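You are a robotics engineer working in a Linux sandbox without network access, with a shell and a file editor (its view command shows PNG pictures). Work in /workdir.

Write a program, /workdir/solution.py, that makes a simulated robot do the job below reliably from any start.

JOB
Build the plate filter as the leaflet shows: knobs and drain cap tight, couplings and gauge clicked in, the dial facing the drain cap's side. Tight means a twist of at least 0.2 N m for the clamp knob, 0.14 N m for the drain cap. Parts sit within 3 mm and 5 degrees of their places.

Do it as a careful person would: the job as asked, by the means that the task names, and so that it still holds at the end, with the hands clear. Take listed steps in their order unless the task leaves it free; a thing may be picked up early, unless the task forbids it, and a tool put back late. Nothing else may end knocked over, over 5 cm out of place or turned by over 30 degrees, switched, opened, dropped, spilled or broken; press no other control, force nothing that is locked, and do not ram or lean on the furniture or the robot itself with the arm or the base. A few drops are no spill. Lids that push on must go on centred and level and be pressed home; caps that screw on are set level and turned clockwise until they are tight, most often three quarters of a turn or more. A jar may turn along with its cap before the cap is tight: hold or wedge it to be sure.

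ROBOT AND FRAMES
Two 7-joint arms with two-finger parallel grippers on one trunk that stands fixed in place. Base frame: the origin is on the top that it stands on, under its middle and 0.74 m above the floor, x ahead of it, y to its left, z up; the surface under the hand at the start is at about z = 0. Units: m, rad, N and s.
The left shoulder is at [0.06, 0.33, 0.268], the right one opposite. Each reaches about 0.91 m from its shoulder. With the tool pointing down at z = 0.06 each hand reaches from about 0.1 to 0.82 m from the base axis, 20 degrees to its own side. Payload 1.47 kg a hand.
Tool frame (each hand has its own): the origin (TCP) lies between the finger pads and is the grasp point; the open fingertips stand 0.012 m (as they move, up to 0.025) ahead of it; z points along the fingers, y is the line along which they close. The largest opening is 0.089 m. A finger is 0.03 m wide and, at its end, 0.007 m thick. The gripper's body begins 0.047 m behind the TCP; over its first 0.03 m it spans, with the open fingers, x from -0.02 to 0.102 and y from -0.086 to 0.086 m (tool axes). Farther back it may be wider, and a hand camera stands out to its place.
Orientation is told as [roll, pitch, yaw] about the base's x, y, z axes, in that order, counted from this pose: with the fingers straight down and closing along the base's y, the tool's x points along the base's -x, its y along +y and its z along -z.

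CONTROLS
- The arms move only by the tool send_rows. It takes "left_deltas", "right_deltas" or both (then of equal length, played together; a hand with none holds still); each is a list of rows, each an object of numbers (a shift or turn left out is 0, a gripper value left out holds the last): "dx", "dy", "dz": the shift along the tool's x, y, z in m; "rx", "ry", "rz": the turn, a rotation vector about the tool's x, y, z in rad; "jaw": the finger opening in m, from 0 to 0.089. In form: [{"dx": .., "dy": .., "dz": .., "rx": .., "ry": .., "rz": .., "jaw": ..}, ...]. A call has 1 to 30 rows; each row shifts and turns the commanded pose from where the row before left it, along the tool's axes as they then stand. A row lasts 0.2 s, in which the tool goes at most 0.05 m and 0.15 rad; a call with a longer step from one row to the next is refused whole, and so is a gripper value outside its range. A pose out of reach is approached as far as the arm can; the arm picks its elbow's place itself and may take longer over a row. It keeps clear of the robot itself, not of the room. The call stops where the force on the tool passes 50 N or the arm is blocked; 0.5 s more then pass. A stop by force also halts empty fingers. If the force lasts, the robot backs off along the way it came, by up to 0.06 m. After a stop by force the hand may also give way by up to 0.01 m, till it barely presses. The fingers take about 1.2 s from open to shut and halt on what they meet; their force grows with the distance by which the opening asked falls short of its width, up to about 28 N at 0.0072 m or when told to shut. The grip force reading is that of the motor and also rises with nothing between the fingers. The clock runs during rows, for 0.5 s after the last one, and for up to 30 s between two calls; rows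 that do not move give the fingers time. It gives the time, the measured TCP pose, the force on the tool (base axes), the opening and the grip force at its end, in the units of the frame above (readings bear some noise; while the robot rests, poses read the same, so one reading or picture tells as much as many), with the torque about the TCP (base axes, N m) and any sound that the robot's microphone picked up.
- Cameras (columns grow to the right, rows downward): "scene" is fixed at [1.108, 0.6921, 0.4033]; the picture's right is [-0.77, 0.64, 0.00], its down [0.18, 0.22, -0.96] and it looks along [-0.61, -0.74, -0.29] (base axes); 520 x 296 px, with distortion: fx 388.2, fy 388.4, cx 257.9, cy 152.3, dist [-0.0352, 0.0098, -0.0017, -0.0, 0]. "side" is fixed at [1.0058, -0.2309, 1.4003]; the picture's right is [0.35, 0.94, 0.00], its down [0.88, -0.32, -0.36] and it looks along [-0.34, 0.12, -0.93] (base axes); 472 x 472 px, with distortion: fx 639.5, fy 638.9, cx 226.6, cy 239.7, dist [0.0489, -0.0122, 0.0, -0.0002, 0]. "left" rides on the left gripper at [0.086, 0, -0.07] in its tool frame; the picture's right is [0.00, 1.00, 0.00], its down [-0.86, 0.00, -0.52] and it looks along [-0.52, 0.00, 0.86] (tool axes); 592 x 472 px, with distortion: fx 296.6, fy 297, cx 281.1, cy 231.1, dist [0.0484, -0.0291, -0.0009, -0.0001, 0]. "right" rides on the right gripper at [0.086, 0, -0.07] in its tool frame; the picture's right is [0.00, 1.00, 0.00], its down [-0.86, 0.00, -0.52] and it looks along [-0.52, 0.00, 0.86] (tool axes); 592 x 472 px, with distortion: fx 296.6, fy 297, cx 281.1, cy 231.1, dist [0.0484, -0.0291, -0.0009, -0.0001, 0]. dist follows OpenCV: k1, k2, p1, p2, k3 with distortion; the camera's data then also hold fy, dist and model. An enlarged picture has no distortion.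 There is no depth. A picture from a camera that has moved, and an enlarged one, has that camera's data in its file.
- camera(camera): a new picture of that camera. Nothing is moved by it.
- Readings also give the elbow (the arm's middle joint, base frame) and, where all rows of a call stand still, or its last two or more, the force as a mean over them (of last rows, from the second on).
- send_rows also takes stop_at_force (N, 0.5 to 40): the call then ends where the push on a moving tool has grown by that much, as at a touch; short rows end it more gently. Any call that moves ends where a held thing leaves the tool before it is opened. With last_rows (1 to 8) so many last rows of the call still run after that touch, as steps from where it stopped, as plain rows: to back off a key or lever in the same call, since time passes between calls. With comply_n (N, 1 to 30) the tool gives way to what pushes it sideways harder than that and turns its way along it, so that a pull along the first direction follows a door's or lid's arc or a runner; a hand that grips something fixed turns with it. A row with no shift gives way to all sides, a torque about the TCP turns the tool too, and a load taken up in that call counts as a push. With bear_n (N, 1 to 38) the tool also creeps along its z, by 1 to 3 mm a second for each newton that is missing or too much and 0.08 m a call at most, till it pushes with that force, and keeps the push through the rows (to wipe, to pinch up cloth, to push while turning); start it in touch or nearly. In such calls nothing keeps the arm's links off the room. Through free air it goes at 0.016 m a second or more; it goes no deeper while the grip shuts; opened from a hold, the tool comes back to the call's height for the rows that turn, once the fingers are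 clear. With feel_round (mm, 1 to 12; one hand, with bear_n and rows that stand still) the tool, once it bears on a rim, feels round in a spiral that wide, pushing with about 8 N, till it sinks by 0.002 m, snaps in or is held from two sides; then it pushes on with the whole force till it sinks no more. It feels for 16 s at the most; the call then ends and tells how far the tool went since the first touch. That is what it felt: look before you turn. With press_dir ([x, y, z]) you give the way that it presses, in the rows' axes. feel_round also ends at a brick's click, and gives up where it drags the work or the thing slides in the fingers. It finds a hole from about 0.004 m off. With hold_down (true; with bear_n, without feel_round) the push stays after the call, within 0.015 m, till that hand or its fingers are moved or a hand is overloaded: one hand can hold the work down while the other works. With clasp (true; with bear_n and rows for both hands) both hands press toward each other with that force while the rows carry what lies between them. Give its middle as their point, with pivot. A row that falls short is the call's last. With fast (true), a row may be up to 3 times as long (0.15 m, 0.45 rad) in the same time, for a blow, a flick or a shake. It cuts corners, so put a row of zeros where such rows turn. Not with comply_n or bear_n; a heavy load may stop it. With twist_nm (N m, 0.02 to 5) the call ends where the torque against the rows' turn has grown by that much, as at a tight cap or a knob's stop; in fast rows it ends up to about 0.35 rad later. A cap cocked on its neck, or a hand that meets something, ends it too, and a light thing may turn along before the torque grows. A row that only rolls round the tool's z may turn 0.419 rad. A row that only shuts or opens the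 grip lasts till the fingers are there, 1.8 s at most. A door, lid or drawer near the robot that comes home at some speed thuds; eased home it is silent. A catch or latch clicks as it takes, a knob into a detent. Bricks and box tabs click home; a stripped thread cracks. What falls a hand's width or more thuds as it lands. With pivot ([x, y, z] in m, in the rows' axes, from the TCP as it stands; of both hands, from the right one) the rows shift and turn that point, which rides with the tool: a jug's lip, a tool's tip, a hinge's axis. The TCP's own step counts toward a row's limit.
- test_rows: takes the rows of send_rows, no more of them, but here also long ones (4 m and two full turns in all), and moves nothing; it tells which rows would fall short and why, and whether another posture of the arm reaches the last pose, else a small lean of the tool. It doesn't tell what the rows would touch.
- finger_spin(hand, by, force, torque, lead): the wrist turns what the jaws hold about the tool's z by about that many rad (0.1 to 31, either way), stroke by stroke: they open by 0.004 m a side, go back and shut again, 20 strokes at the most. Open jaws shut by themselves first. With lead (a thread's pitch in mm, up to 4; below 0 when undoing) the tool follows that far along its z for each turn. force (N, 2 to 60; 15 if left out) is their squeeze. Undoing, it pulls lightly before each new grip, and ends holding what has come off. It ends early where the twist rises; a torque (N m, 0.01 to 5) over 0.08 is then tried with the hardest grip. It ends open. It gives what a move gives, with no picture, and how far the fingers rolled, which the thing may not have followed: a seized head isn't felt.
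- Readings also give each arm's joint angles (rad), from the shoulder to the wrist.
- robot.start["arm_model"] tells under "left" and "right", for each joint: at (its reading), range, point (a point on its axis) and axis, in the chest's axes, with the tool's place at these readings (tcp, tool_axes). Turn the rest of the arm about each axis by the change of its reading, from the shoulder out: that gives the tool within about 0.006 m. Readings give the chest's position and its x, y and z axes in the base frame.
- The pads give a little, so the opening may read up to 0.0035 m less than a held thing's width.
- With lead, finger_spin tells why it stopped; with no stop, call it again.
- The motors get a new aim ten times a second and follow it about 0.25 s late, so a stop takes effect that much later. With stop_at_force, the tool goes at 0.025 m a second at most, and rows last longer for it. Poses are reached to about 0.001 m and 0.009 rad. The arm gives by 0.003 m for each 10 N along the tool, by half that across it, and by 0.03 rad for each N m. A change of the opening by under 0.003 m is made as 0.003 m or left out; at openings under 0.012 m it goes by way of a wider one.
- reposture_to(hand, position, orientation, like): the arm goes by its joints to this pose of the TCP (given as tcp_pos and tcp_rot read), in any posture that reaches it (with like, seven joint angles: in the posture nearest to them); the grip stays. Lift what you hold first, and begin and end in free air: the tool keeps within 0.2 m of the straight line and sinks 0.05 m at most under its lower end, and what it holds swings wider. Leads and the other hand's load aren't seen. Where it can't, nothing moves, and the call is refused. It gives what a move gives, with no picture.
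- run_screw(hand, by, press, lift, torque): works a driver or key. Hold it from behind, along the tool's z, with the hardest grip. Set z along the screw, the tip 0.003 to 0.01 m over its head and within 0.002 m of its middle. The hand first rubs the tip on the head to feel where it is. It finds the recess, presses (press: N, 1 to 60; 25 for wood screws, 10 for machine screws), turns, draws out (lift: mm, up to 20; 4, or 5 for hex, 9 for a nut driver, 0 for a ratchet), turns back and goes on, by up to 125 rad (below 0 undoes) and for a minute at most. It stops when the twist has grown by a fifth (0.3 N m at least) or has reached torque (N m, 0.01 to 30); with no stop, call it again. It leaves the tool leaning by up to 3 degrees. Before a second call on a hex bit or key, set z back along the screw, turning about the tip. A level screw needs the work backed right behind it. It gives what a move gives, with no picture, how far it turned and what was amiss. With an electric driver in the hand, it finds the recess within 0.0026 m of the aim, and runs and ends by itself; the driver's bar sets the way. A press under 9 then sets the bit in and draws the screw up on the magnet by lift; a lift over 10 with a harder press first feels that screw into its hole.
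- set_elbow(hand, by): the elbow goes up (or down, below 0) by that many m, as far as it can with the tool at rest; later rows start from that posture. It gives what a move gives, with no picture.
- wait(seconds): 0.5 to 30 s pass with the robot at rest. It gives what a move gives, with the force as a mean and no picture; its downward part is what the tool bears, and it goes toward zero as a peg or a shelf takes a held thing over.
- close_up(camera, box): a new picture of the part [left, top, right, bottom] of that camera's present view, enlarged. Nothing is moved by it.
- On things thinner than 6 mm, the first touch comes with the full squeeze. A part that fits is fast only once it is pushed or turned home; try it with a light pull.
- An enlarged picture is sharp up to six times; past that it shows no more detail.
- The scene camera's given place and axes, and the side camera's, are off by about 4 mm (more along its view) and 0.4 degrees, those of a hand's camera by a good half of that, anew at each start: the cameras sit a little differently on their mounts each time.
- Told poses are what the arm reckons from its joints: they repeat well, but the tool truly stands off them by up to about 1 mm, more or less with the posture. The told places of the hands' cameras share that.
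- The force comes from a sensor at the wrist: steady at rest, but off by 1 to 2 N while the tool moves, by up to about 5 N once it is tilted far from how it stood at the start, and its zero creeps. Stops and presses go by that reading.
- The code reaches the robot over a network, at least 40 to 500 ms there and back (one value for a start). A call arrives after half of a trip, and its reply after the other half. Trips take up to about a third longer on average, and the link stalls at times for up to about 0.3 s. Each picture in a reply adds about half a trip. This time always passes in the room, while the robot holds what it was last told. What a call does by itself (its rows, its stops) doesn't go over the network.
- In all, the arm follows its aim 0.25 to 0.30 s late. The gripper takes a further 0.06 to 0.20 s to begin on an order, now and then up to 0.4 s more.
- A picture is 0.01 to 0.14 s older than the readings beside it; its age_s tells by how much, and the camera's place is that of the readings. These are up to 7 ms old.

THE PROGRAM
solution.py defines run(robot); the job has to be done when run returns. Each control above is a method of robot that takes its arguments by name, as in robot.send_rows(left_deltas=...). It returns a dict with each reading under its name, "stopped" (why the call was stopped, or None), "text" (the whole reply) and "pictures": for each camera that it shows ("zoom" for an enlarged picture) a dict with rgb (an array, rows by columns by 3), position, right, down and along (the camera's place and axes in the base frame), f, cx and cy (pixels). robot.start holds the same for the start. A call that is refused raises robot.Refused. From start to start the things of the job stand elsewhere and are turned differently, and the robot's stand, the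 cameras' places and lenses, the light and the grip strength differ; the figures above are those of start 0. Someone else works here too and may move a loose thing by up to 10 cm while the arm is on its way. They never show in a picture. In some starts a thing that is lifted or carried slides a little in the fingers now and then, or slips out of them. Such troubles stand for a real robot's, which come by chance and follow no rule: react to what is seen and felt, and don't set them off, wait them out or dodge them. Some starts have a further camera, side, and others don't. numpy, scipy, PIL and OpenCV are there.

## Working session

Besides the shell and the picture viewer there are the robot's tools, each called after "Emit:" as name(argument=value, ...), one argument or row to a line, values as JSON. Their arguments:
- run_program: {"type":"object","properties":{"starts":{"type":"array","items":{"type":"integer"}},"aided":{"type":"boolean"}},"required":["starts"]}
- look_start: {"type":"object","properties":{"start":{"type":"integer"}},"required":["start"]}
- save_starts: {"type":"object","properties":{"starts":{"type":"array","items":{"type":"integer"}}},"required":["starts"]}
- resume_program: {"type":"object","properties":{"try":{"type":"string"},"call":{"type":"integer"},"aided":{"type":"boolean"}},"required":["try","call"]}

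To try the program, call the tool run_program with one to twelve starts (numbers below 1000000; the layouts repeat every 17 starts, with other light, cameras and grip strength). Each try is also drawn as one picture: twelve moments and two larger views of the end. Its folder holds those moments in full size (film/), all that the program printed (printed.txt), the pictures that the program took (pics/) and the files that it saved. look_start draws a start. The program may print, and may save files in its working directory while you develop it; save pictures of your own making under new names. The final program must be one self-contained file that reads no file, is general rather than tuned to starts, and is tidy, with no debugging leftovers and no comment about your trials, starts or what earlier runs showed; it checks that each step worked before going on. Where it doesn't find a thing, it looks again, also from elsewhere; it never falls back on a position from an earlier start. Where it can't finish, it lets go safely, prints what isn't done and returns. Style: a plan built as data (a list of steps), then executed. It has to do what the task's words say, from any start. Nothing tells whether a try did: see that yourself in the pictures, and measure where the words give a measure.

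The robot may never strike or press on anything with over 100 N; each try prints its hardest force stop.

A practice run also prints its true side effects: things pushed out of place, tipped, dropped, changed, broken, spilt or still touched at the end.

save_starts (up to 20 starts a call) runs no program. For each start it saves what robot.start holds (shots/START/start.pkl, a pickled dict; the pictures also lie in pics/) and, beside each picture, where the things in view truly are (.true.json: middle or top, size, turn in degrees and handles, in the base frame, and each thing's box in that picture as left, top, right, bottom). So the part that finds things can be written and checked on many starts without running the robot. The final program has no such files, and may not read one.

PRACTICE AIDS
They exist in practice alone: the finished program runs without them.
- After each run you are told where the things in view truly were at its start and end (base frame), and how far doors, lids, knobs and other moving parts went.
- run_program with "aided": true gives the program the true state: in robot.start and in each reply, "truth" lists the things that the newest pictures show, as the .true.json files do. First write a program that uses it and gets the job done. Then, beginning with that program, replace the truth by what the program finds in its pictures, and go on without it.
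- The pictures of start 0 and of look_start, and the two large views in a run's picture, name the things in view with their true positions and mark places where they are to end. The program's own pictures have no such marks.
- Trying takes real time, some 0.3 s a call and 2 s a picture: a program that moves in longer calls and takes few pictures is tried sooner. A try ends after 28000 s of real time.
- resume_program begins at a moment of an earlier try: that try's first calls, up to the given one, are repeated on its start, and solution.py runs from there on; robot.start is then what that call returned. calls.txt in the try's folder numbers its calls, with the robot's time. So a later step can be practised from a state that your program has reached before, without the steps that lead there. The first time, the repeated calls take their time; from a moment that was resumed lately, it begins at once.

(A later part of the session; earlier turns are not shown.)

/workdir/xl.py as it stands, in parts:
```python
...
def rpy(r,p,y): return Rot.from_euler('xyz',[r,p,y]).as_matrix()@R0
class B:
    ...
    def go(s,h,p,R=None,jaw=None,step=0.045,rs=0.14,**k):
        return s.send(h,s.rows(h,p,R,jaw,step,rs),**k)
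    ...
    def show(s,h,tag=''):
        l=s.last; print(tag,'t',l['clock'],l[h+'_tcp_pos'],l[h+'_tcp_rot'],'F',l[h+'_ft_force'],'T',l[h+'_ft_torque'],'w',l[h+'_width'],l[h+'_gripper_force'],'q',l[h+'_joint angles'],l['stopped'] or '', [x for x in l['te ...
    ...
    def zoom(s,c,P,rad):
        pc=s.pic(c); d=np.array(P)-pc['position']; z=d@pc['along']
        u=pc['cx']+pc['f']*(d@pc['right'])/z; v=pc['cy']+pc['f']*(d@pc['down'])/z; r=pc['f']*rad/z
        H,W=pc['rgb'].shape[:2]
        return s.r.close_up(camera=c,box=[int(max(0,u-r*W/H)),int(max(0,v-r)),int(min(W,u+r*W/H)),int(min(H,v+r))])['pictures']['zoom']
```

Emit:
run_program(
  starts=[0],
  aided=true,
)

```text
start 0: the program ran to its end; ended at 12 s after 30 calls; force stops 0; side effects: none; picture: runs/003_start0/film.png
truly, at the start (base frame, m): feed plate middle [0.535, -0.27, 0.021], turned 90.0 degrees; coarse pad middle [0.645, 0.23, 0.019], turned 90.0 degrees; drain plate middle [0.635, -0.415, 0.021], turned 90.0 degrees; coarse pad middle [0.565, 0.07, 0.019], turned 90.0 degrees; feed plate middle [0.435, -0.415, 0.021], turned 90.0 degrees; fine pad middle [0.645, 0.07, 0.019], turned 90.0 degrees; drain plate middle [0.635, -0.27, 0.021], turned 90.0 degrees; fine pad middle [0.565, 0.15, 0.019], turned 90.0 degrees; feed plate middle [0.535, -0.415, 0.021], turned 90.0 degrees; fine pad middle [0.645, 0.15, 0.019], turned 90.0 degrees; filter head middle [0.435, -0.27, 0.03], turned 90.0 degrees; clamp knob middle [0.709, 0.142, 0.015], turned 55.0 degrees; clamp knob middle [0.475, 0.163, 0.023], turned 49.0 degrees; inlet coupling middle [0.649, -0.007, 0.018], turned 124.0 degrees; outlet coupling middle [0.636, -0.074, 0.018], turned -36.0 degrees; drain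 cap middle [0.589, 0.289, 0.017], turned 161.0 degrees
truly, at the end (base frame, m): feed plate middle [0.535, -0.27, 0.021], turned 90.0 degrees; coarse pad middle [0.645, 0.23, 0.019], turned 90.0 degrees; drain plate middle [0.635, -0.415, 0.021], turned 90.0 degrees; coarse pad middle [0.565, 0.07, 0.019], turned 90.0 degrees; feed plate middle [0.435, -0.415, 0.021], turned 90.0 degrees; fine pad middle [0.645, 0.07, 0.019], turned 90.0 degrees; drain plate middle [0.635, -0.27, 0.021], turned 90.0 degrees; fine pad middle [0.565, 0.15, 0.019], turned 90.0 degrees; feed plate middle [0.535, -0.415, 0.021], turned 90.0 degrees; fine pad middle [0.645, 0.15, 0.019], turned 90.0 degrees; filter head middle [0.435, -0.27, 0.03], turned 90.0 degrees; clamp knob middle [0.709, 0.142, 0.015], turned 55.0 degrees; clamp knob middle [0.475, 0.163, 0.023], turned 49.0 degrees; inlet coupling middle [0.649, -0.007, 0.018], turned 124.0 degrees; outlet coupling middle [0.636, -0.074, 0.018], turned -36.0 degrees; drain cap middle [0.589, 0.289, 0.017], turned 161.0 degrees
se pad', 'drain plate', 'coarse pad', 'feed plate', 'fine pad', 'drain plate', 'fine pad', 'feed plate', 'fine pad', 'filter head', 'clamp knob', 'clamp knob', 'inlet coupling', 'outlet coupling', 'drain cap']
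[{'name': 'feed plate', 'centre': [0.535, -0.27, 0.021], 'size': [0.108, 0.056, 0.011], 'yaw': 90.0, 'tilt': 0, 'foot_top_z': [0.015, 0.026]}, {'name': 'coarse pad', 'centre': [0.645, 0.23, 0.019], 'size': [0.046, 0.046, 0.006], 'yaw': 90.0, 'tilt': 0, 'foot_top_z': [0.016, 0.022]}, {'name': 'drain plate', 'centre': [0.635, -0.415, 0.021], 'size': [0.108, 0.056, 0.011], 'yaw': 90.0, 'tilt': 0, 'foot_top_z': [0.015, 0.026]}, {'name': 'coarse pad', 'centre': [0.565, 0.07, 0.019], 'size': [0.046, 0.046, 0.006], 'yaw': 90.0, 'tilt': 0, 'foot_top_z': [0.016, 0.022]}, {'name': 'feed plate', 'centre': [0.435, -0.415, 0.021], 'size': [0.108, 0.056, 0.011], 'yaw': 90.0, 'tilt': 0, 'foot_top_z': [0.015, 0.026]}, {'name': 'fine pad', 'centre': [0.645, 0.07, 0.019], 'size': [0.046, 0.046, 0.006], 'yaw': 90.0, 'tilt': 0, 'foot_top_z': [0.016, 0.022]}, {'name': 'drain plate', 'centre': [0.635, -0.27, 0.021], 'size': [0.108, 0.056, 0.011], 'yaw': 90.0, 'tilt': 0, 'foot_top_z': [0.015, 0.026]}, {'name': 'fine pad', 'centre': [0.565, 0.15, 0.019], 'size': [0.046, 0.046, 0.006], 'yaw': 90.0, 'tilt': 0, 'foot_top_z': [0.016, 0.022]}, {'name': 'feed plate', 'centre': [0.535, -0.415, 0.021], 'size': [0.108, 0.056, 0.011], 'yaw': 90.0, 'tilt': 0, 'foot_top_z': [0.015, 0.026]}, {'name': 'fine pad', 'centre': [0.645, 0.15, 0.019], 'size': [0.046, 0.046, 0.006], 'yaw': 90.0, 'tilt': 0, 'foot_top_z': [0.016, 0.022]}, {'name': 'filter head', 'centre': [0.435, -0.27, 0.03], 'size': [0.108, 0.056, 0.03], 'yaw': 90.0, 'tilt': 0, 'foot_top_z': [0.015, 0.045]}, {'name': 'clamp knob', 'centre': [0.709, 0.142, 0.015], 'size': [0.028, 0.028, 0.03], 'yaw': 55.0, 'tilt': 0, 'foot_top_z': [0.0, 0.03]}, {'name': 'clamp knob', 'centre': [0.475, 0.163, 0.023], 'size': [0.028, 0.028, 0.03], 'yaw': 49.0, 'tilt':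 0, 'foot_top_z': [0.008, 0.038]}, {'name': 'inlet coupling', 'centre': [0.649, -0.007, 0.018], 'size': [0.02, 0.02, 0.049], 'yaw': 124.0, 'tilt': 90, 'foot_top_z': [0.008, 0.028]}, {'name': 'outlet coupling', 'centre': [0.636, -0.074, 0.018], 'size': [0.02, 0.02, 0.049], 'yaw': -36.0, 'tilt': 90, 'foot_top_z': [0.008, 0.028]}, {'name': 'drain cap', 'centre': [0.589, 0.289, 0.017], 'size': [0.026, 0.026, 0.017], 'yaw': 161.0, 'tilt': 0, 'foot_top_z': [0.008, 0.025]}]
18.27035927772522
```

```bash
cd /workdir && cut -c1-260 runs/003_start0/printed.txt | head -12; cat > mont.py <<'E'
import sys,glob
from PIL import Image
def mont(files,out,cols=3,scale=1.0):
    ims=[Image.open(f).convert('RGB') for f in files]
    w=int(max(i.size[0] for i in ims)*scale);h=int(max(i.size[1] for i in ims)*scale)
    W=Image.new('RGB',(w*cols,h*((len(ims)+cols-1)//cols)))
    for k,i in enumerate(ims):
        if scale!=1: i=i.resize((int(i.size[0]*scale),int(i.size[1]*scale)),Image.LANCZOS)
        W.paste(i,((k%cols)*w,(k//cols)*h))
    W.save(out)
if __name__=='__main__':
    mont(sys.argv[4:],sys.argv[1],int(sys.argv[2]),float(sys.argv[3]))
E
f=($(ls runs/003_start0/pics/*zoom.png)); python3 mont.py v/a.png 3 1 ${f[@]:0:6}; python3 mont.py v/b.png 3 1 ${f[@]:6:6}
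```

```text
/workdir/runs/003_start0
 t 2.2 [0.4202, 0.3297, 0.2508] [0.0, 0.0, -0.002] F [-0.1, -0.3, 0.1] T [0.04, -0.01, 0.0] w 0.0888 0.0 q [0.517, -0.433, -0.45, 2.351, -0.197, 1.192, -2.965]  []
['feed plate', 'coarse pad', 'drain plate', 'coarse pad', 'feed plate', 'fine pad', 'drain plate', 'fine pad', 'feed plate', 'fine pad', 'filter head', 'clamp knob', 'clamp knob', 'inlet coupling', 'outlet coupling', 'drain cap']
 t 3.7 [0.4605, -0.0706, 0.2008] [-0.002, 0.002, -0.002] F [0.1, 0.1, 0.4] T [0.0, 0.01, -0.01] w 0.0888 0.0 q [1.599, 0.106, -1.052, 2.058, 0.105, 1.037, -2.644]  []
 t 6.1 [0.6199, -0.0693, 0.2] [0.002, -0.002, 0.0] F [0.1, 0.0, 0.0] T [-0.01, 0.02, 0.0] w 0.0888 0.1 q [1.019, 0.691, -0.855, 1.377, 0.524, 1.304, -2.998]  []
 t 9.1 [0.4812, -0.2701, 0.1203] [0.002, -0.002, 0.002] F [-0.2, 0.1, 0.1] T [-0.01, -0.02, 0.0] w 0.0888 0.0 q [1.105, 0.021, -0.965, 2.365, 0.026, 0.764, -3.023]  []
 t 10.7 [0.4195, 0.3501, 0.1205] [0.0, 0.002, -0.002] F [-0.3, -0.3, 0.0] T [0.05, -0.04, 0.01] w 0.0888 0.0 q [0.515, -0.232, -0.576, 2.585, -0.182, 0.761, -3.06]  []
['feed plate', 'coarse pad', 'drain plate', 'coarse pad', 'feed plate', 'fine pad', 'drain plate', 'fine pad', 'feed plate', 'fine pad', 'filter head', 'clamp knob', 'clamp knob', 'inlet coupling', 'outlet coupling', 'drain cap']
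[{'name': 'feed plate', 'centre': [0.535, -0.27, 0.021], 'size': [0.108, 0.056, 0.011], 'yaw': 90.0, 'tilt': 0, 'foot_top_z': [0.015, 0.026]}, {'name': 'coarse pad', 'centre': [0.645, 0.23, 0.019], 'size': [0.046, 0.046, 0.006], 'yaw': 90.0, 'tilt': 0, 'foot_t
18.27035927772522
```

View /workdir/v/a.png

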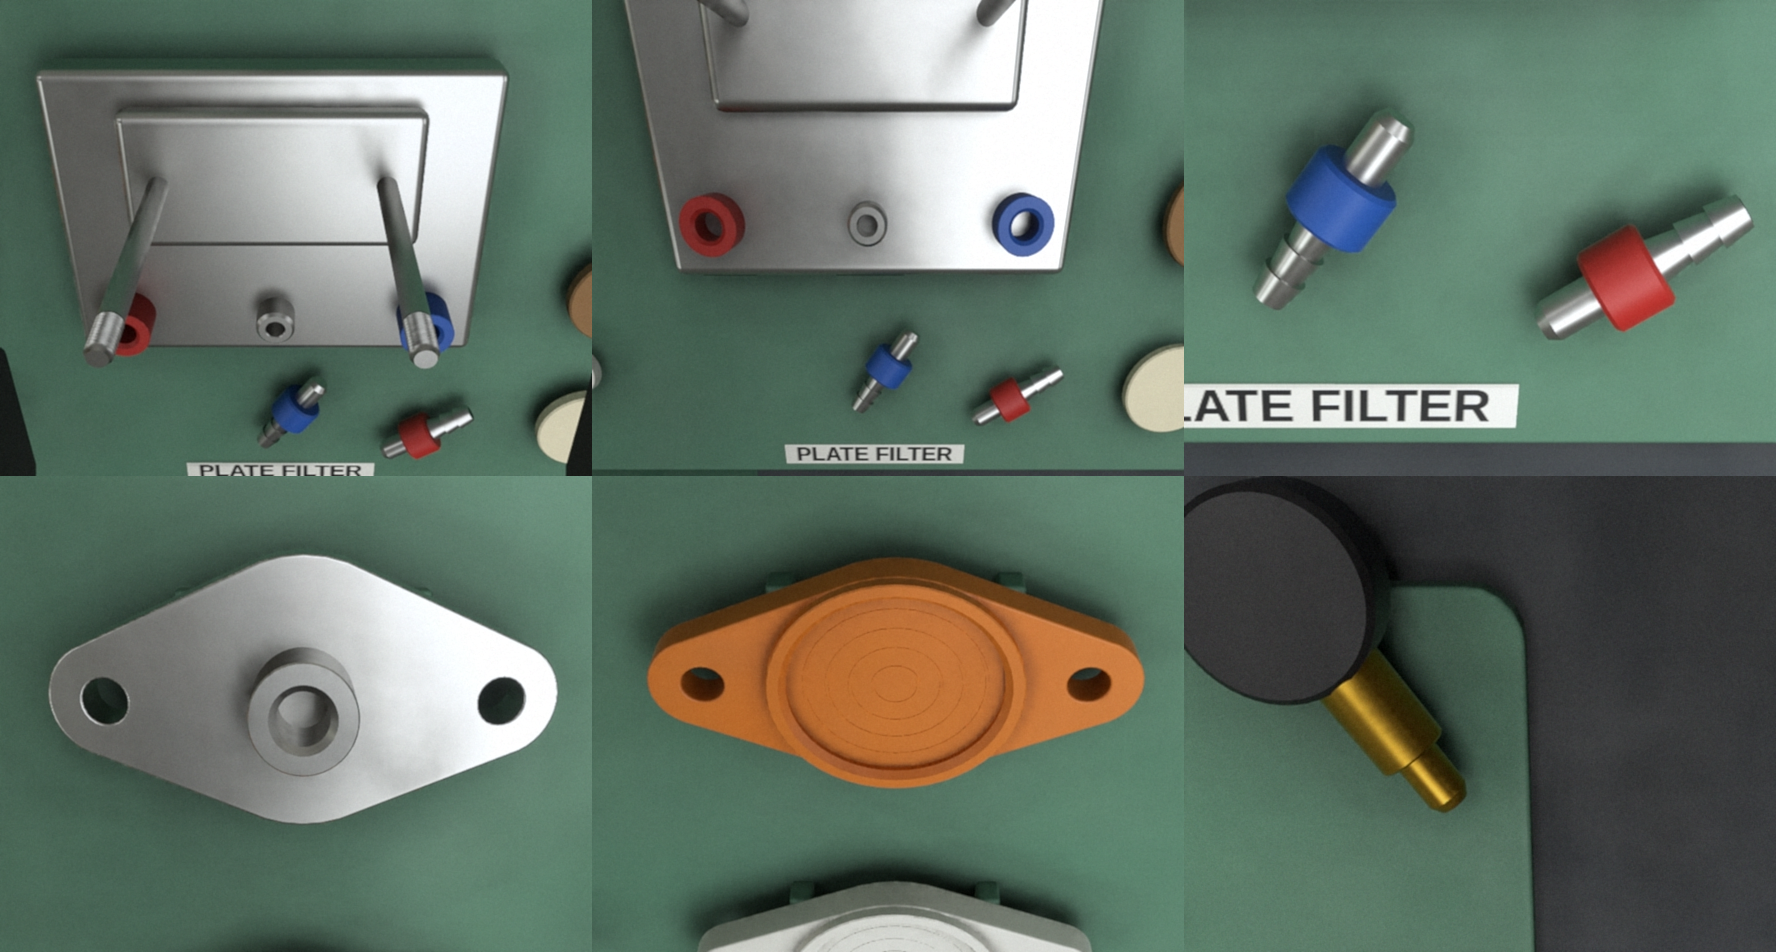

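View /workdir/v/b.png

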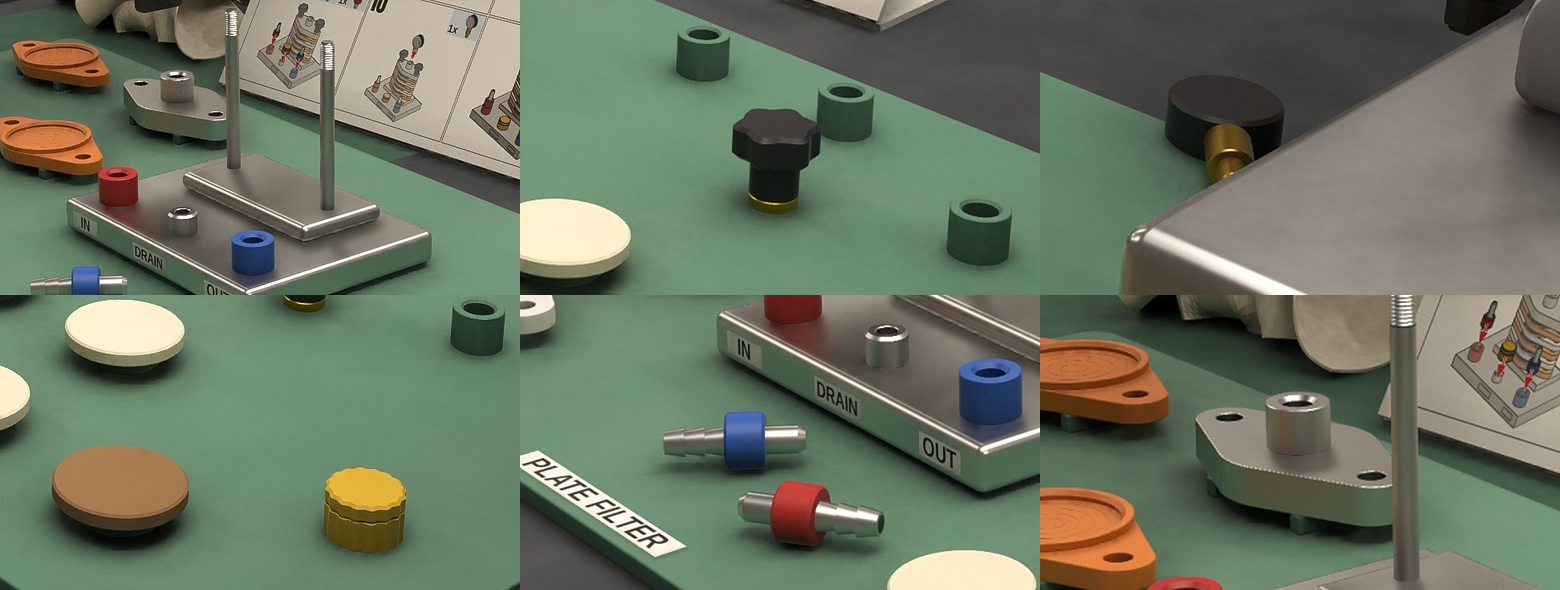

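```bash
cd /workdir && cat > solution.py <<'E'
import sys,os; sys.path.insert(0,'/workdir')
from xl import *
from PIL import Image
def run(robot):
    b=B(robot)
    T=robot.start['truth']
    fp=min([t['centre'] for t in T if t['name']=='feed plate'])
    ox,oy=fp[0]-0.435,fp[1]+0.415
    b.go('left',[0.40+ox,0.42+oy*0.5,0.3],rpy(0,0,0))
    b.go('right',[0.50+ox,-0.08+oy,0.33],rpy(0,0,0))
    b.go('right',[0.36+ox,-0.08+oy,0.36],rpy(0,0.0,-3.1)); b.show('right')
    b.go('right',[0.36+ox,-0.08+oy,0.25],rpy(0,-0.3,-3.1)); b.show('right')
    z=b.zoom('right',[0.22+ox,-0.07+oy,0.13],0.15)
    Image.fromarray(z['rgb']).save('leaf.png')
    b.go('right',[0.45+ox,-0.3+oy,0.35],None); b.show('right')
    b.go('left',[0.41+ox,0.27+oy,0.2],rpy(0,0,0))
    z=b.zoom('left',[0.41+ox,0.27+oy,0.01],0.11)
    Image.fromarray(z['rgb']).save('gauge.png')
E
```

```text
(no output)
```

Emit:
run_program(
  starts=[1],
  aided=true,
)

```text
start 1: the program ran to its end; ended at 21 s after 10 calls; force stops 0; side effects: none; picture: runs/004_start1/film.png
truly, at the start (base frame, m): feed plate middle [0.535, -0.22, 0.021], turned 90.0 degrees; coarse pad middle [0.645, 0.28, 0.019], turned 90.0 degrees; drain plate middle [0.635, -0.365, 0.021], turned 90.0 degrees; coarse pad middle [0.565, 0.12, 0.019], turned 90.0 degrees; feed plate middle [0.435, -0.365, 0.021], turned 90.0 degrees; fine pad middle [0.645, 0.12, 0.019], turned 90.0 degrees; drain plate middle [0.635, -0.22, 0.021], turned 90.0 degrees; fine pad middle [0.565, 0.2, 0.019], turned 90.0 degrees; feed plate middle [0.535, -0.365, 0.021], turned 90.0 degrees; fine pad middle [0.645, 0.2, 0.019], turned 90.0 degrees; filter head middle [0.428, -0.234, 0.029], turned 151.0 degrees; clamp knob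 middle [0.627, 0.028, 0.023], turned 26.0 degrees; clamp knob middle [0.435, 0.165, 0.02], turned -38.0 degrees; inlet coupling middle [0.412, -0.063, 0.018], turned -119.0 degrees; outlet coupling middle [0.381, 0.172, 0.018], turned -171.0 degrees; drain cap middle [0.573, 0.304, 0.017], turned -39.0 degrees
truly, at the end (base frame, m): feed plate middle [0.535, -0.22, 0.021], turned 90.0 degrees; coarse pad middle [0.645, 0.28, 0.019], turned 90.0 degrees; drain plate middle [0.635, -0.365, 0.021], turned 90.0 degrees; coarse pad middle [0.565, 0.12, 0.019], turned 90.0 degrees; feed plate middle [0.435, -0.365, 0.021], turned 90.0 degrees; fine pad middle [0.645, 0.12, 0.019], turned 90.0 degrees; drain plate middle [0.635, -0.22, 0.021], turned 90.0 degrees; fine pad middle [0.565, 0.2, 0.019], turned 90.0 degrees; feed plate middle [0.535, -0.365, 0.021], turned 90.0 degrees; fine pad middle [0.645, 0.2, 0.019], turned 90.0 degrees; filter head middle [0.428, -0.234, 0.029], turned 151.0 degrees; clamp knob middle [0.627, 0.028, 0.023], turned 26.0 degrees; clamp knob middle [0.435, 0.165, 0.02], turned -38.0 degrees; inlet coupling middle [0.412, -0.063, 0.018], turned -119.0 degrees; outlet coupling middle [0.381, 0.172, 0.018], turned -171.0 degrees; drain cap middle [0.573, 0.304, 0.017], turned -39.0 degrees
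 t 11.4 [0.3607, -0.0306, 0.3606] [0.004, 0.001, -3.095] F [0.0, -0.1, -0.2] T [0.02, -0.01, 0.01] w 0.0888 0.0 q [0.915, -0.178, -0.113, 1.852, -0.024, 1.468, 0.757]  []
 t 13.0 [0.3607, -0.0293, 0.2504] [-0.001, -0.299, -3.098] F [0.0, 0.1, 0.2] T [0.0, -0.01, 0.0] w 0.0888 0.0 q [0.859, 0.026, -0.173, 1.923, 0.183, 1.435, 0.593]  []
 t 16.7 [0.4484, -0.2513, 0.3485] [-0.011, -0.302, -3.1] F [-0.1, -0.3, 0.0] T [0.03, -0.01, -0.01] w 0.0888 0.1 q [0.576, -0.017, -0.403, 1.682, 0.044, 1.773, 0.136]  []
```

```bash
cd /workdir; d=$(ls -d runs/* | tail -1); python3 mont.py v/a.png 2 1 $d/leaf.png $d/gauge.png
```

```text
(no output)
```

View /workdir/v/a.png

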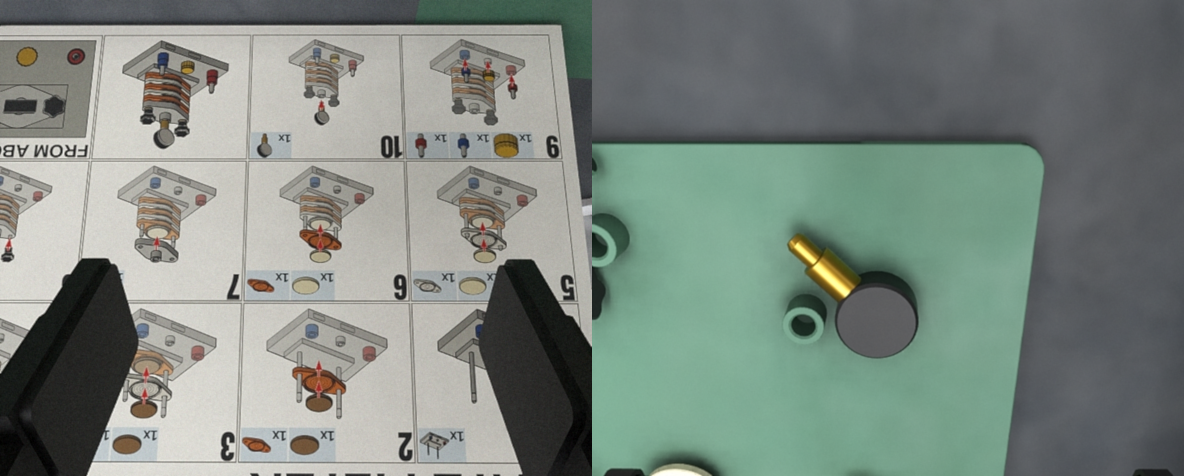

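```bash
cd /workdir && cat >> xl.py <<'E'
import pickle
LOG=[]
def rec(b,h,tag,P,rad):
    z=b.zoom(h,P,rad); LOG.append((tag,h,z,{k:v for k,v in b.last.items() if k not in('pictures','truth')})); pickle.dump(LOG,open('log.pkl','wb')); return z
def look_pose(P,yaw,dist,tilt=0.0):
    R=rpy(0,tilt,yaw); cam=np.array([0.086,0,-0.07]); al=np.array([-0.5174,0,0.8557])
    # optical axis a bit above centre
    d=al*np.cos(0.2)+np.array([0.8557,0,0.5174])*np.sin(0.2)
    return np.array(P)-R@(cam+d*dist),R
E
cat > solution.py <<'E'
import sys,os; sys.path.insert(0,'/workdir')
from xl import *
def run(robot):
    b=B(robot)
    b.go('right',[0.45,-0.4,0.3],rpy(0,0,0))
    # gripper seen by the scene camera
    cp=robot.start['pictures']['scene']['position']
    P=np.array([0.62,0.22,0.30]); az=np.arctan2(cp[1]-P[1],cp[0]-P[0])
    for yaw,jaw in ((az,0.089),(az,0.02),(az+np.pi/2,0.02),(az+np.pi/2,0.089),(az+np.pi,0.056)):
        b.go('left',P,rpy(0,0,yaw)); b.jaw('left',jaw); b.show('left')
        z=b.zoom('scene',P+[0,0,0.06],0.095); LOG.append(('grip','scene',z,{k:v for k,v in b.last.items() if k not in('pictures','truth')}))
    b.go('left',P,rpy(0,0,az+1.5),jaw=0.089)
    b.go('left',[0.45,0.35,0.3],rpy(0,0,0.0))
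    C=np.array([0.53,-0.07,0.05])
    for yaw,dist,tilt in ((0,0.3,0),(0,0.3,-0.4),(-0.8,0.27,0.0),(-1.57,0.27,0.0),(-1.57,0.3,0.35),(-2.3,0.27,0),(-3.1,0.27,0),(-3.1,0.33,-0.3)):
        p,R=look_pose(C,yaw,dist,tilt); b.go('right',p,R); b.show('right'); rec(b,'right','base',C,0.085)
E
```

```text
(no output)
```

Emit:
run_program(
  starts=[0],
)

```text
start 0: the program ran to its end; ended at 41 s after 47 calls; force stops 0; side effects: none; picture: runs/005_start0/film.png
truly, at the start (base frame, m): feed plate middle [0.535, -0.27, 0.021], turned 90.0 degrees; coarse pad middle [0.645, 0.23, 0.019], turned 90.0 degrees; drain plate middle [0.635, -0.415, 0.021], turned 90.0 degrees; coarse pad middle [0.565, 0.07, 0.019], turned 90.0 degrees; feed plate middle [0.435, -0.415, 0.021], turned 90.0 degrees; fine pad middle [0.645, 0.07, 0.019], turned 90.0 degrees; drain plate middle [0.635, -0.27, 0.021], turned 90.0 degrees; fine pad middle [0.565, 0.15, 0.019], turned 90.0 degrees; feed plate middle [0.535, -0.415, 0.021], turned 90.0 degrees; fine pad middle [0.645, 0.15, 0.019], turned 90.0 degrees; filter head middle [0.435, -0.27, 0.03], turned 90.0 degrees; clamp knob middle [0.709, 0.142, 0.015], turned 55.0 degrees; clamp knob middle [0.475, 0.163, 0.023], turned 49.0 degrees; inlet coupling middle [0.649, -0.007, 0.018], turned 124.0 degrees; outlet coupling middle [0.636, -0.074, 0.018], turned -36.0 degrees; drain cap middle [0.589, 0.289, 0.017], turned 161.0 degrees
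truly, at the end (base frame, m): feed plate middle [0.535, -0.27, 0.021], turned 90.0 degrees; coarse pad middle [0.645, 0.23, 0.019], turned 90.0 degrees; drain plate middle [0.635, -0.415, 0.021], turned 90.0 degrees; coarse pad middle [0.565, 0.07, 0.019], turned 90.0 degrees; feed plate middle [0.435, -0.415, 0.021], turned 90.0 degrees; fine pad middle [0.645, 0.07, 0.019], turned 90.0 degrees; drain plate middle [0.635, -0.27, 0.021], turned 90.0 degrees; fine pad middle [0.565, 0.15, 0.019], turned 90.0 degrees; feed plate middle [0.535, -0.415, 0.021], turned 90.0 degrees; fine pad middle [0.645, 0.15, 0.019], turned 90.0 degrees; filter head middle [0.435, -0.27, 0.03], turned 90.0 degrees; clamp knob middle [0.709, 0.142, 0.015], turned 55.0 degrees; clamp knob middle [0.475, 0.163, 0.023], turned 49.0 degrees; inlet coupling middle [0.649, -0.007, 0.018], turned 124.0 degrees; outlet coupling middle [0.636, -0.074, 0.018], turned -36.0 degrees; drain cap middle [0.589, 0.289, 0.017], turned 161.0 degrees
 t 4.4 [0.62, 0.2205, 0.2992] [0.001, -0.002, 0.768] F [0.1, -0.2, 0.1] T [0.02, 0.02, 0.0] w 0.0888 0.1 q [0.485, 0.344, -0.368, 1.419, 0.122, 1.401, -2.258]  []
 t 7.2 [0.6197, 0.2206, 0.3011] [0.001, -0.002, 0.768] F [0.0, 0.0, -0.2] T [0.0, 0.0, 0.0] w 0.02 0.1 q [0.485, 0.344, -0.368, 1.412, 0.122, 1.407, -2.258]  []
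 t 11.2 [0.62, 0.2193, 0.2989] [0.0, 0.004, 2.341] F [-0.3, -0.4, -0.1] T [0.05, -0.04, 0.01] w 0.02 0.0 q [0.642, 0.374, -0.574, 1.415, 0.204, 1.41, -0.735]  []
 t 14.0 [0.62, 0.2203, 0.3006] [0.002, -0.003, 2.339] F [-0.1, -0.3, -0.3] T [0.04, -0.01, 0.01] w 0.0888 0.0 q [0.639, 0.379, -0.574, 1.401, 0.204, 1.426, -0.737]  []
 t 18.6 [0.6204, 0.2204, 0.2999] [0.003, -0.004, -2.37] F [-0.2, -0.3, -0.5] T [0.04, -0.02, 0.0] w 0.0559 0.1 q [0.801, 0.429, -0.806, 1.405, 0.314, 1.436, 0.77]  []
 t 28.0 [0.5154, -0.069, 0.2632] [-0.002, 0.002, -0.002] F [-0.2, -0.1, 0.1] T [0.01, -0.05, 0.0] w 0.0888 0.1 q [2.615, -0.405, -1.897, 1.721, -0.396, 1.309, -2.34]  []
 t 29.6 [0.4333, -0.0711, 0.2397] [0.007, -0.406, 0.0] F [0.1, 0.0, -0.3] T [0.02, 0.01, 0.01] w 0.0888 0.1 q [2.691, 0.571, -2.08, 2.393, 0.401, 0.73, -2.779]  []
 t 31.8 [0.5265, -0.0655, 0.2337] [-0.007, -0.003, -0.803] F [-0.2, 0.0, -0.1] T [0.0, -0.03, 0.0] w 0.0888 0.0 q [1.527, 0.51, -1.239, 1.724, 0.496, 1.279, -2.162]  []
 t 33.8 [0.5302, -0.066, 0.2348] [-0.003, 0.003, -1.569] F [0.4, -0.1, -0.3] T [0.0, 0.03, 0.0] w 0.0888 0.0 q [1.564, 0.634, -1.365, 1.7, 0.642, 1.349, -1.491]  []
 t 35.2 [0.5286, -0.1274, 0.2531] [0.004, 0.352, -1.562] F [-0.1, -0.2, -0.3] T [0.06, -0.02, 0.0] w 0.0888 0.1 q [1.623, 0.356, -1.511, 1.932, 0.754, 1.243, -1.731]  []
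 t 37.2 [0.5354, -0.068, 0.2352] [0.003, -0.007, -2.307] F [0.0, -0.2, 0.2] T [0.01, 0.01, 0.0] w 0.0888 0.0 q [1.564, 0.764, -1.461, 1.663, 0.761, 1.431, -0.824]  []
 t 39.2 [0.5351, -0.069, 0.234] [-0.006, -0.002, -3.101] F [-0.1, -0.1, 0.2] T [0.01, -0.02, -0.01] w 0.0888 0.1 q [1.574, 0.871, -1.555, 1.665, 0.878, 1.501, -0.098]  []
 t 40.9 [0.6114, -0.0671, 0.2663] [0.005, -0.248, -3.103] F [-0.2, -0.4, -0.5] T [0.01, -0.04, -0.01] w 0.0888 0.1 q [0.661, 1.047, -1.1, 0.504, 0.962, 2.066, 0.176]  []
```

```bash
cd /workdir; d=$(ls -d runs/* | tail -1); f=($(ls $d/pics/*zoom.png)); python3 mont.py v/a.png 2 1.7 ${f[@]:0:5}; python3 mont.py v/b.png 4 0.75 ${f[@]:5:8}
```

```text
(no output)
```

View /workdir/v/a.png

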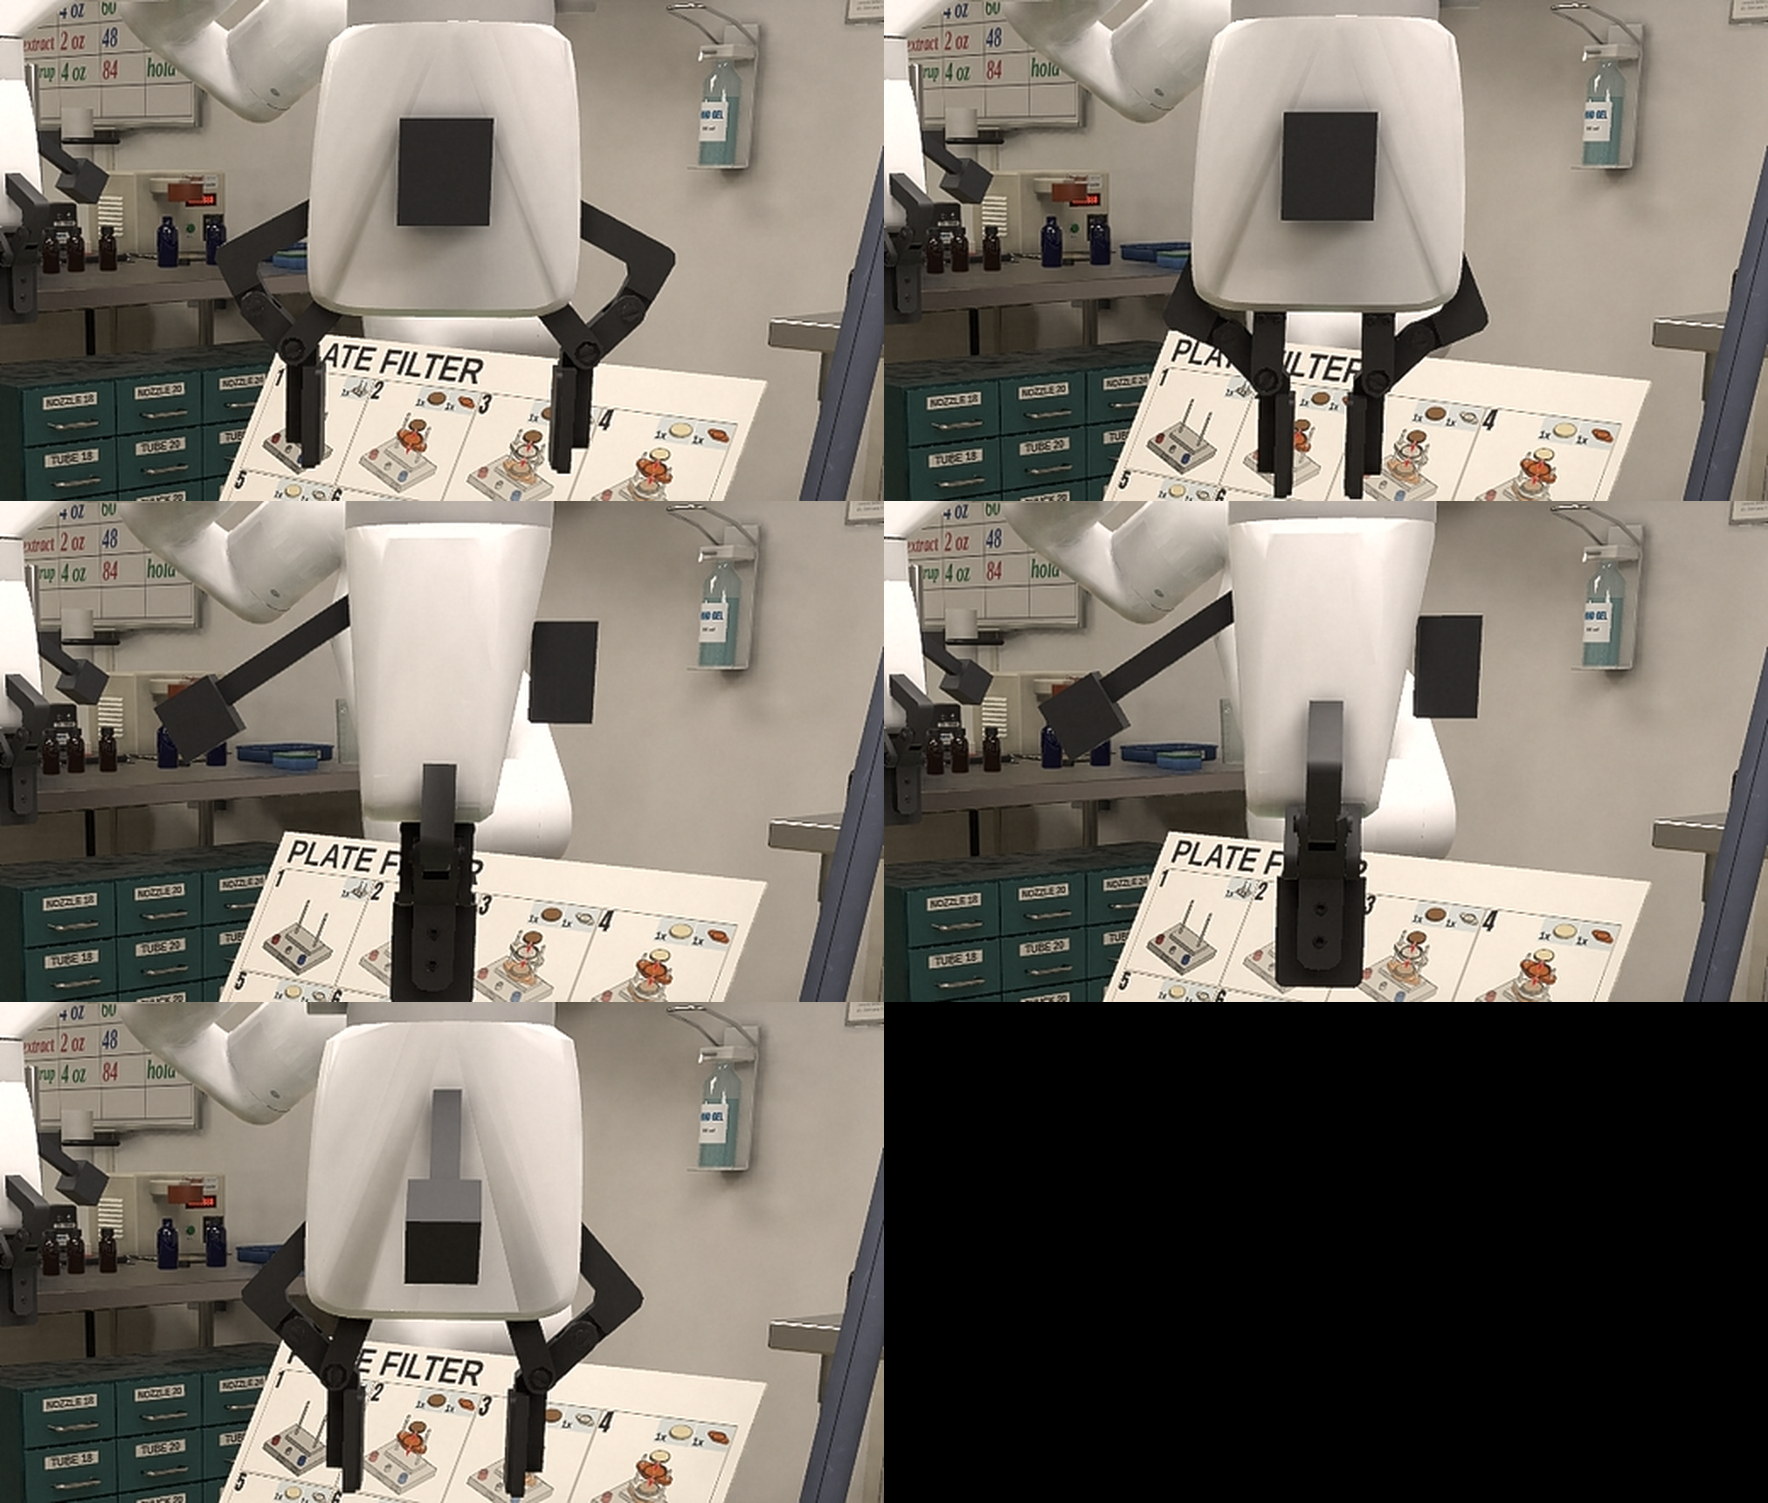

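View /workdir/v/b.png

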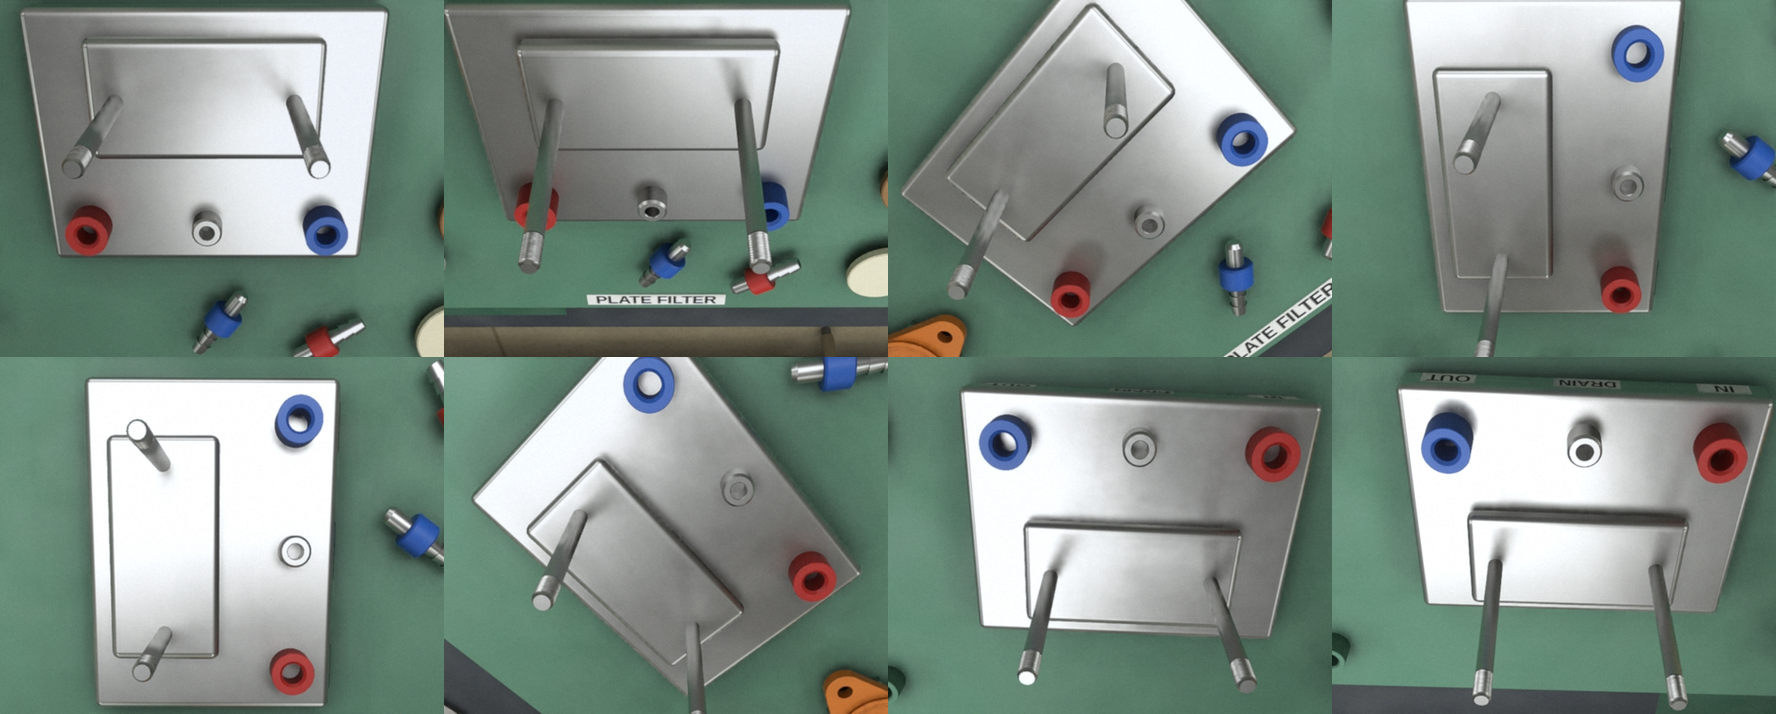

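```bash
cd /workdir && cat > tri.py <<'E'
import pickle,numpy as np,sys
def ray(z,u,v):
    d=z['right']*(u-z['cx'])/z['f']+z['down']*(v-z['cy'])/z['f']+z['along']; return z['position'],d/np.linalg.norm(d)
def tri(obs):
    A=np.zeros((3,3));b=np.zeros(3)
    for z,u,v in obs:
        o,d=ray(z,u,v);M=np.eye(3)-np.outer(d,d);A+=M;b+=M@o
    X=np.linalg.solve(A,b); res=[np.linalg.norm(np.cross(X-ray(*o)[0],ray(*o)[1])) for o in obs]
    return X,res
if __name__=='__main__':
    L=[l[2] for l in pickle.load(open('runs/005_start0/log.pkl','rb')) if l[0]=='base']
    print(L[0]['rgb'].shape)
    def o(i,u,v): return L[i],(u-(i%4)*444)/.75,(v-(i//4)*357)/.75
    F={'red':[o(0,88,234),o(2,1070,299),o(3,1622,296),o(4,290,672),o(5,814,580),o(6,1276,454),o(7,1723,458)],
    'blue':[o(0,326,234),o(2,1244,143),o(3,1639,55),o(4,297,417),o(5,650,383),o(6,1003,442),o(7,1445,448)],
    'drain':[o(0,207,232),o(1,652,210),o(2,1150,225),o(3,1628,186),o(4,294,551),o(6,1139,447),o(7,1584,452)],
    'rodR':[o(0,73,168),o(1,529,265),o(2,957,291),o(4,142,673),o(6,1247,684),o(7,1679,703)],
    'rodL':[o(0,319,168),o(1,762,266),o(2,1116,128),o(3,1464,163),o(4,137,431),o(5,542,601),o(6,1027,677),o(7,1481,698)],
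    'footL':[o(0,294,101),o(1,742,102),o(2,1114,70),o(3,1494,99),o(5,580,515),o(6,1051,575),o(7,1495,562)],
    'cornFL':[o(0,357,255),o(2,1295,131),o(4,338,380),o(6,962,392),o(7,1399,389)],
    'cornBR':[o(0,22,8),o(2,902,192),o(3,1444,311),o(4,98,705),o(6,1270,636),o(7,1716,611)],
    'pedBL':[o(0,326,40),o(1,779,52),o(2,1092,3),o(3,1433,69),o(4,107,436),o(5,527,530)],
    'pedFR':[o(0,97,157),o(2,1030,241),o(3,1553,277),o(4,219,657),o(5,745,611),o(6,1242,532)],
    }
    for k,v in F.items():
        X,r=tri(v);print(k,X.round(4),np.round(r,4))
E
python3 tri.py
```

```text
(476, 592, 3)
red [ 0.5667 -0.1424  0.038 ] [0.0023 0.0011 0.0011 0.0019 0.0007 0.0019 0.0024]
blue [ 0.5666 -0.0171  0.0382] [0.0017 0.0008 0.0007 0.0022 0.0013 0.0016 0.002 ]
drain [ 0.5663 -0.0793  0.0358] [0.0015 0.0011 0.0009 0.0006 0.0013 0.0019 0.0025]
rodR [ 0.5    -0.122   0.1281] [0.0013 0.0014 0.0006 0.0011 0.0015 0.0021]
rodL [ 0.4999 -0.0374  0.1285] [0.0012 0.0015 0.0005 0.0005 0.0014 0.0006 0.0016 0.0019]
footL [ 0.4997 -0.0376  0.0325] [0.0017 0.0015 0.0008 0.0014 0.0008 0.0018 0.0018]
cornFL [0.5858 0.0035 0.024 ] [0.0017 0.0011 0.003  0.002  0.002 ]
cornBR [ 0.4615 -0.1644  0.0208] [0.003  0.0017 0.001  0.0016 0.002  0.0032]
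pedBL [ 0.4737 -0.0238  0.0329] [0.0021 0.0012 0.0004 0.0001 0.0007 0.002 ]
pedFR [ 0.5281 -0.1345  0.0309] [0.0023 0.0022 0.0009 0.0017 0.0017 0.0024]
```

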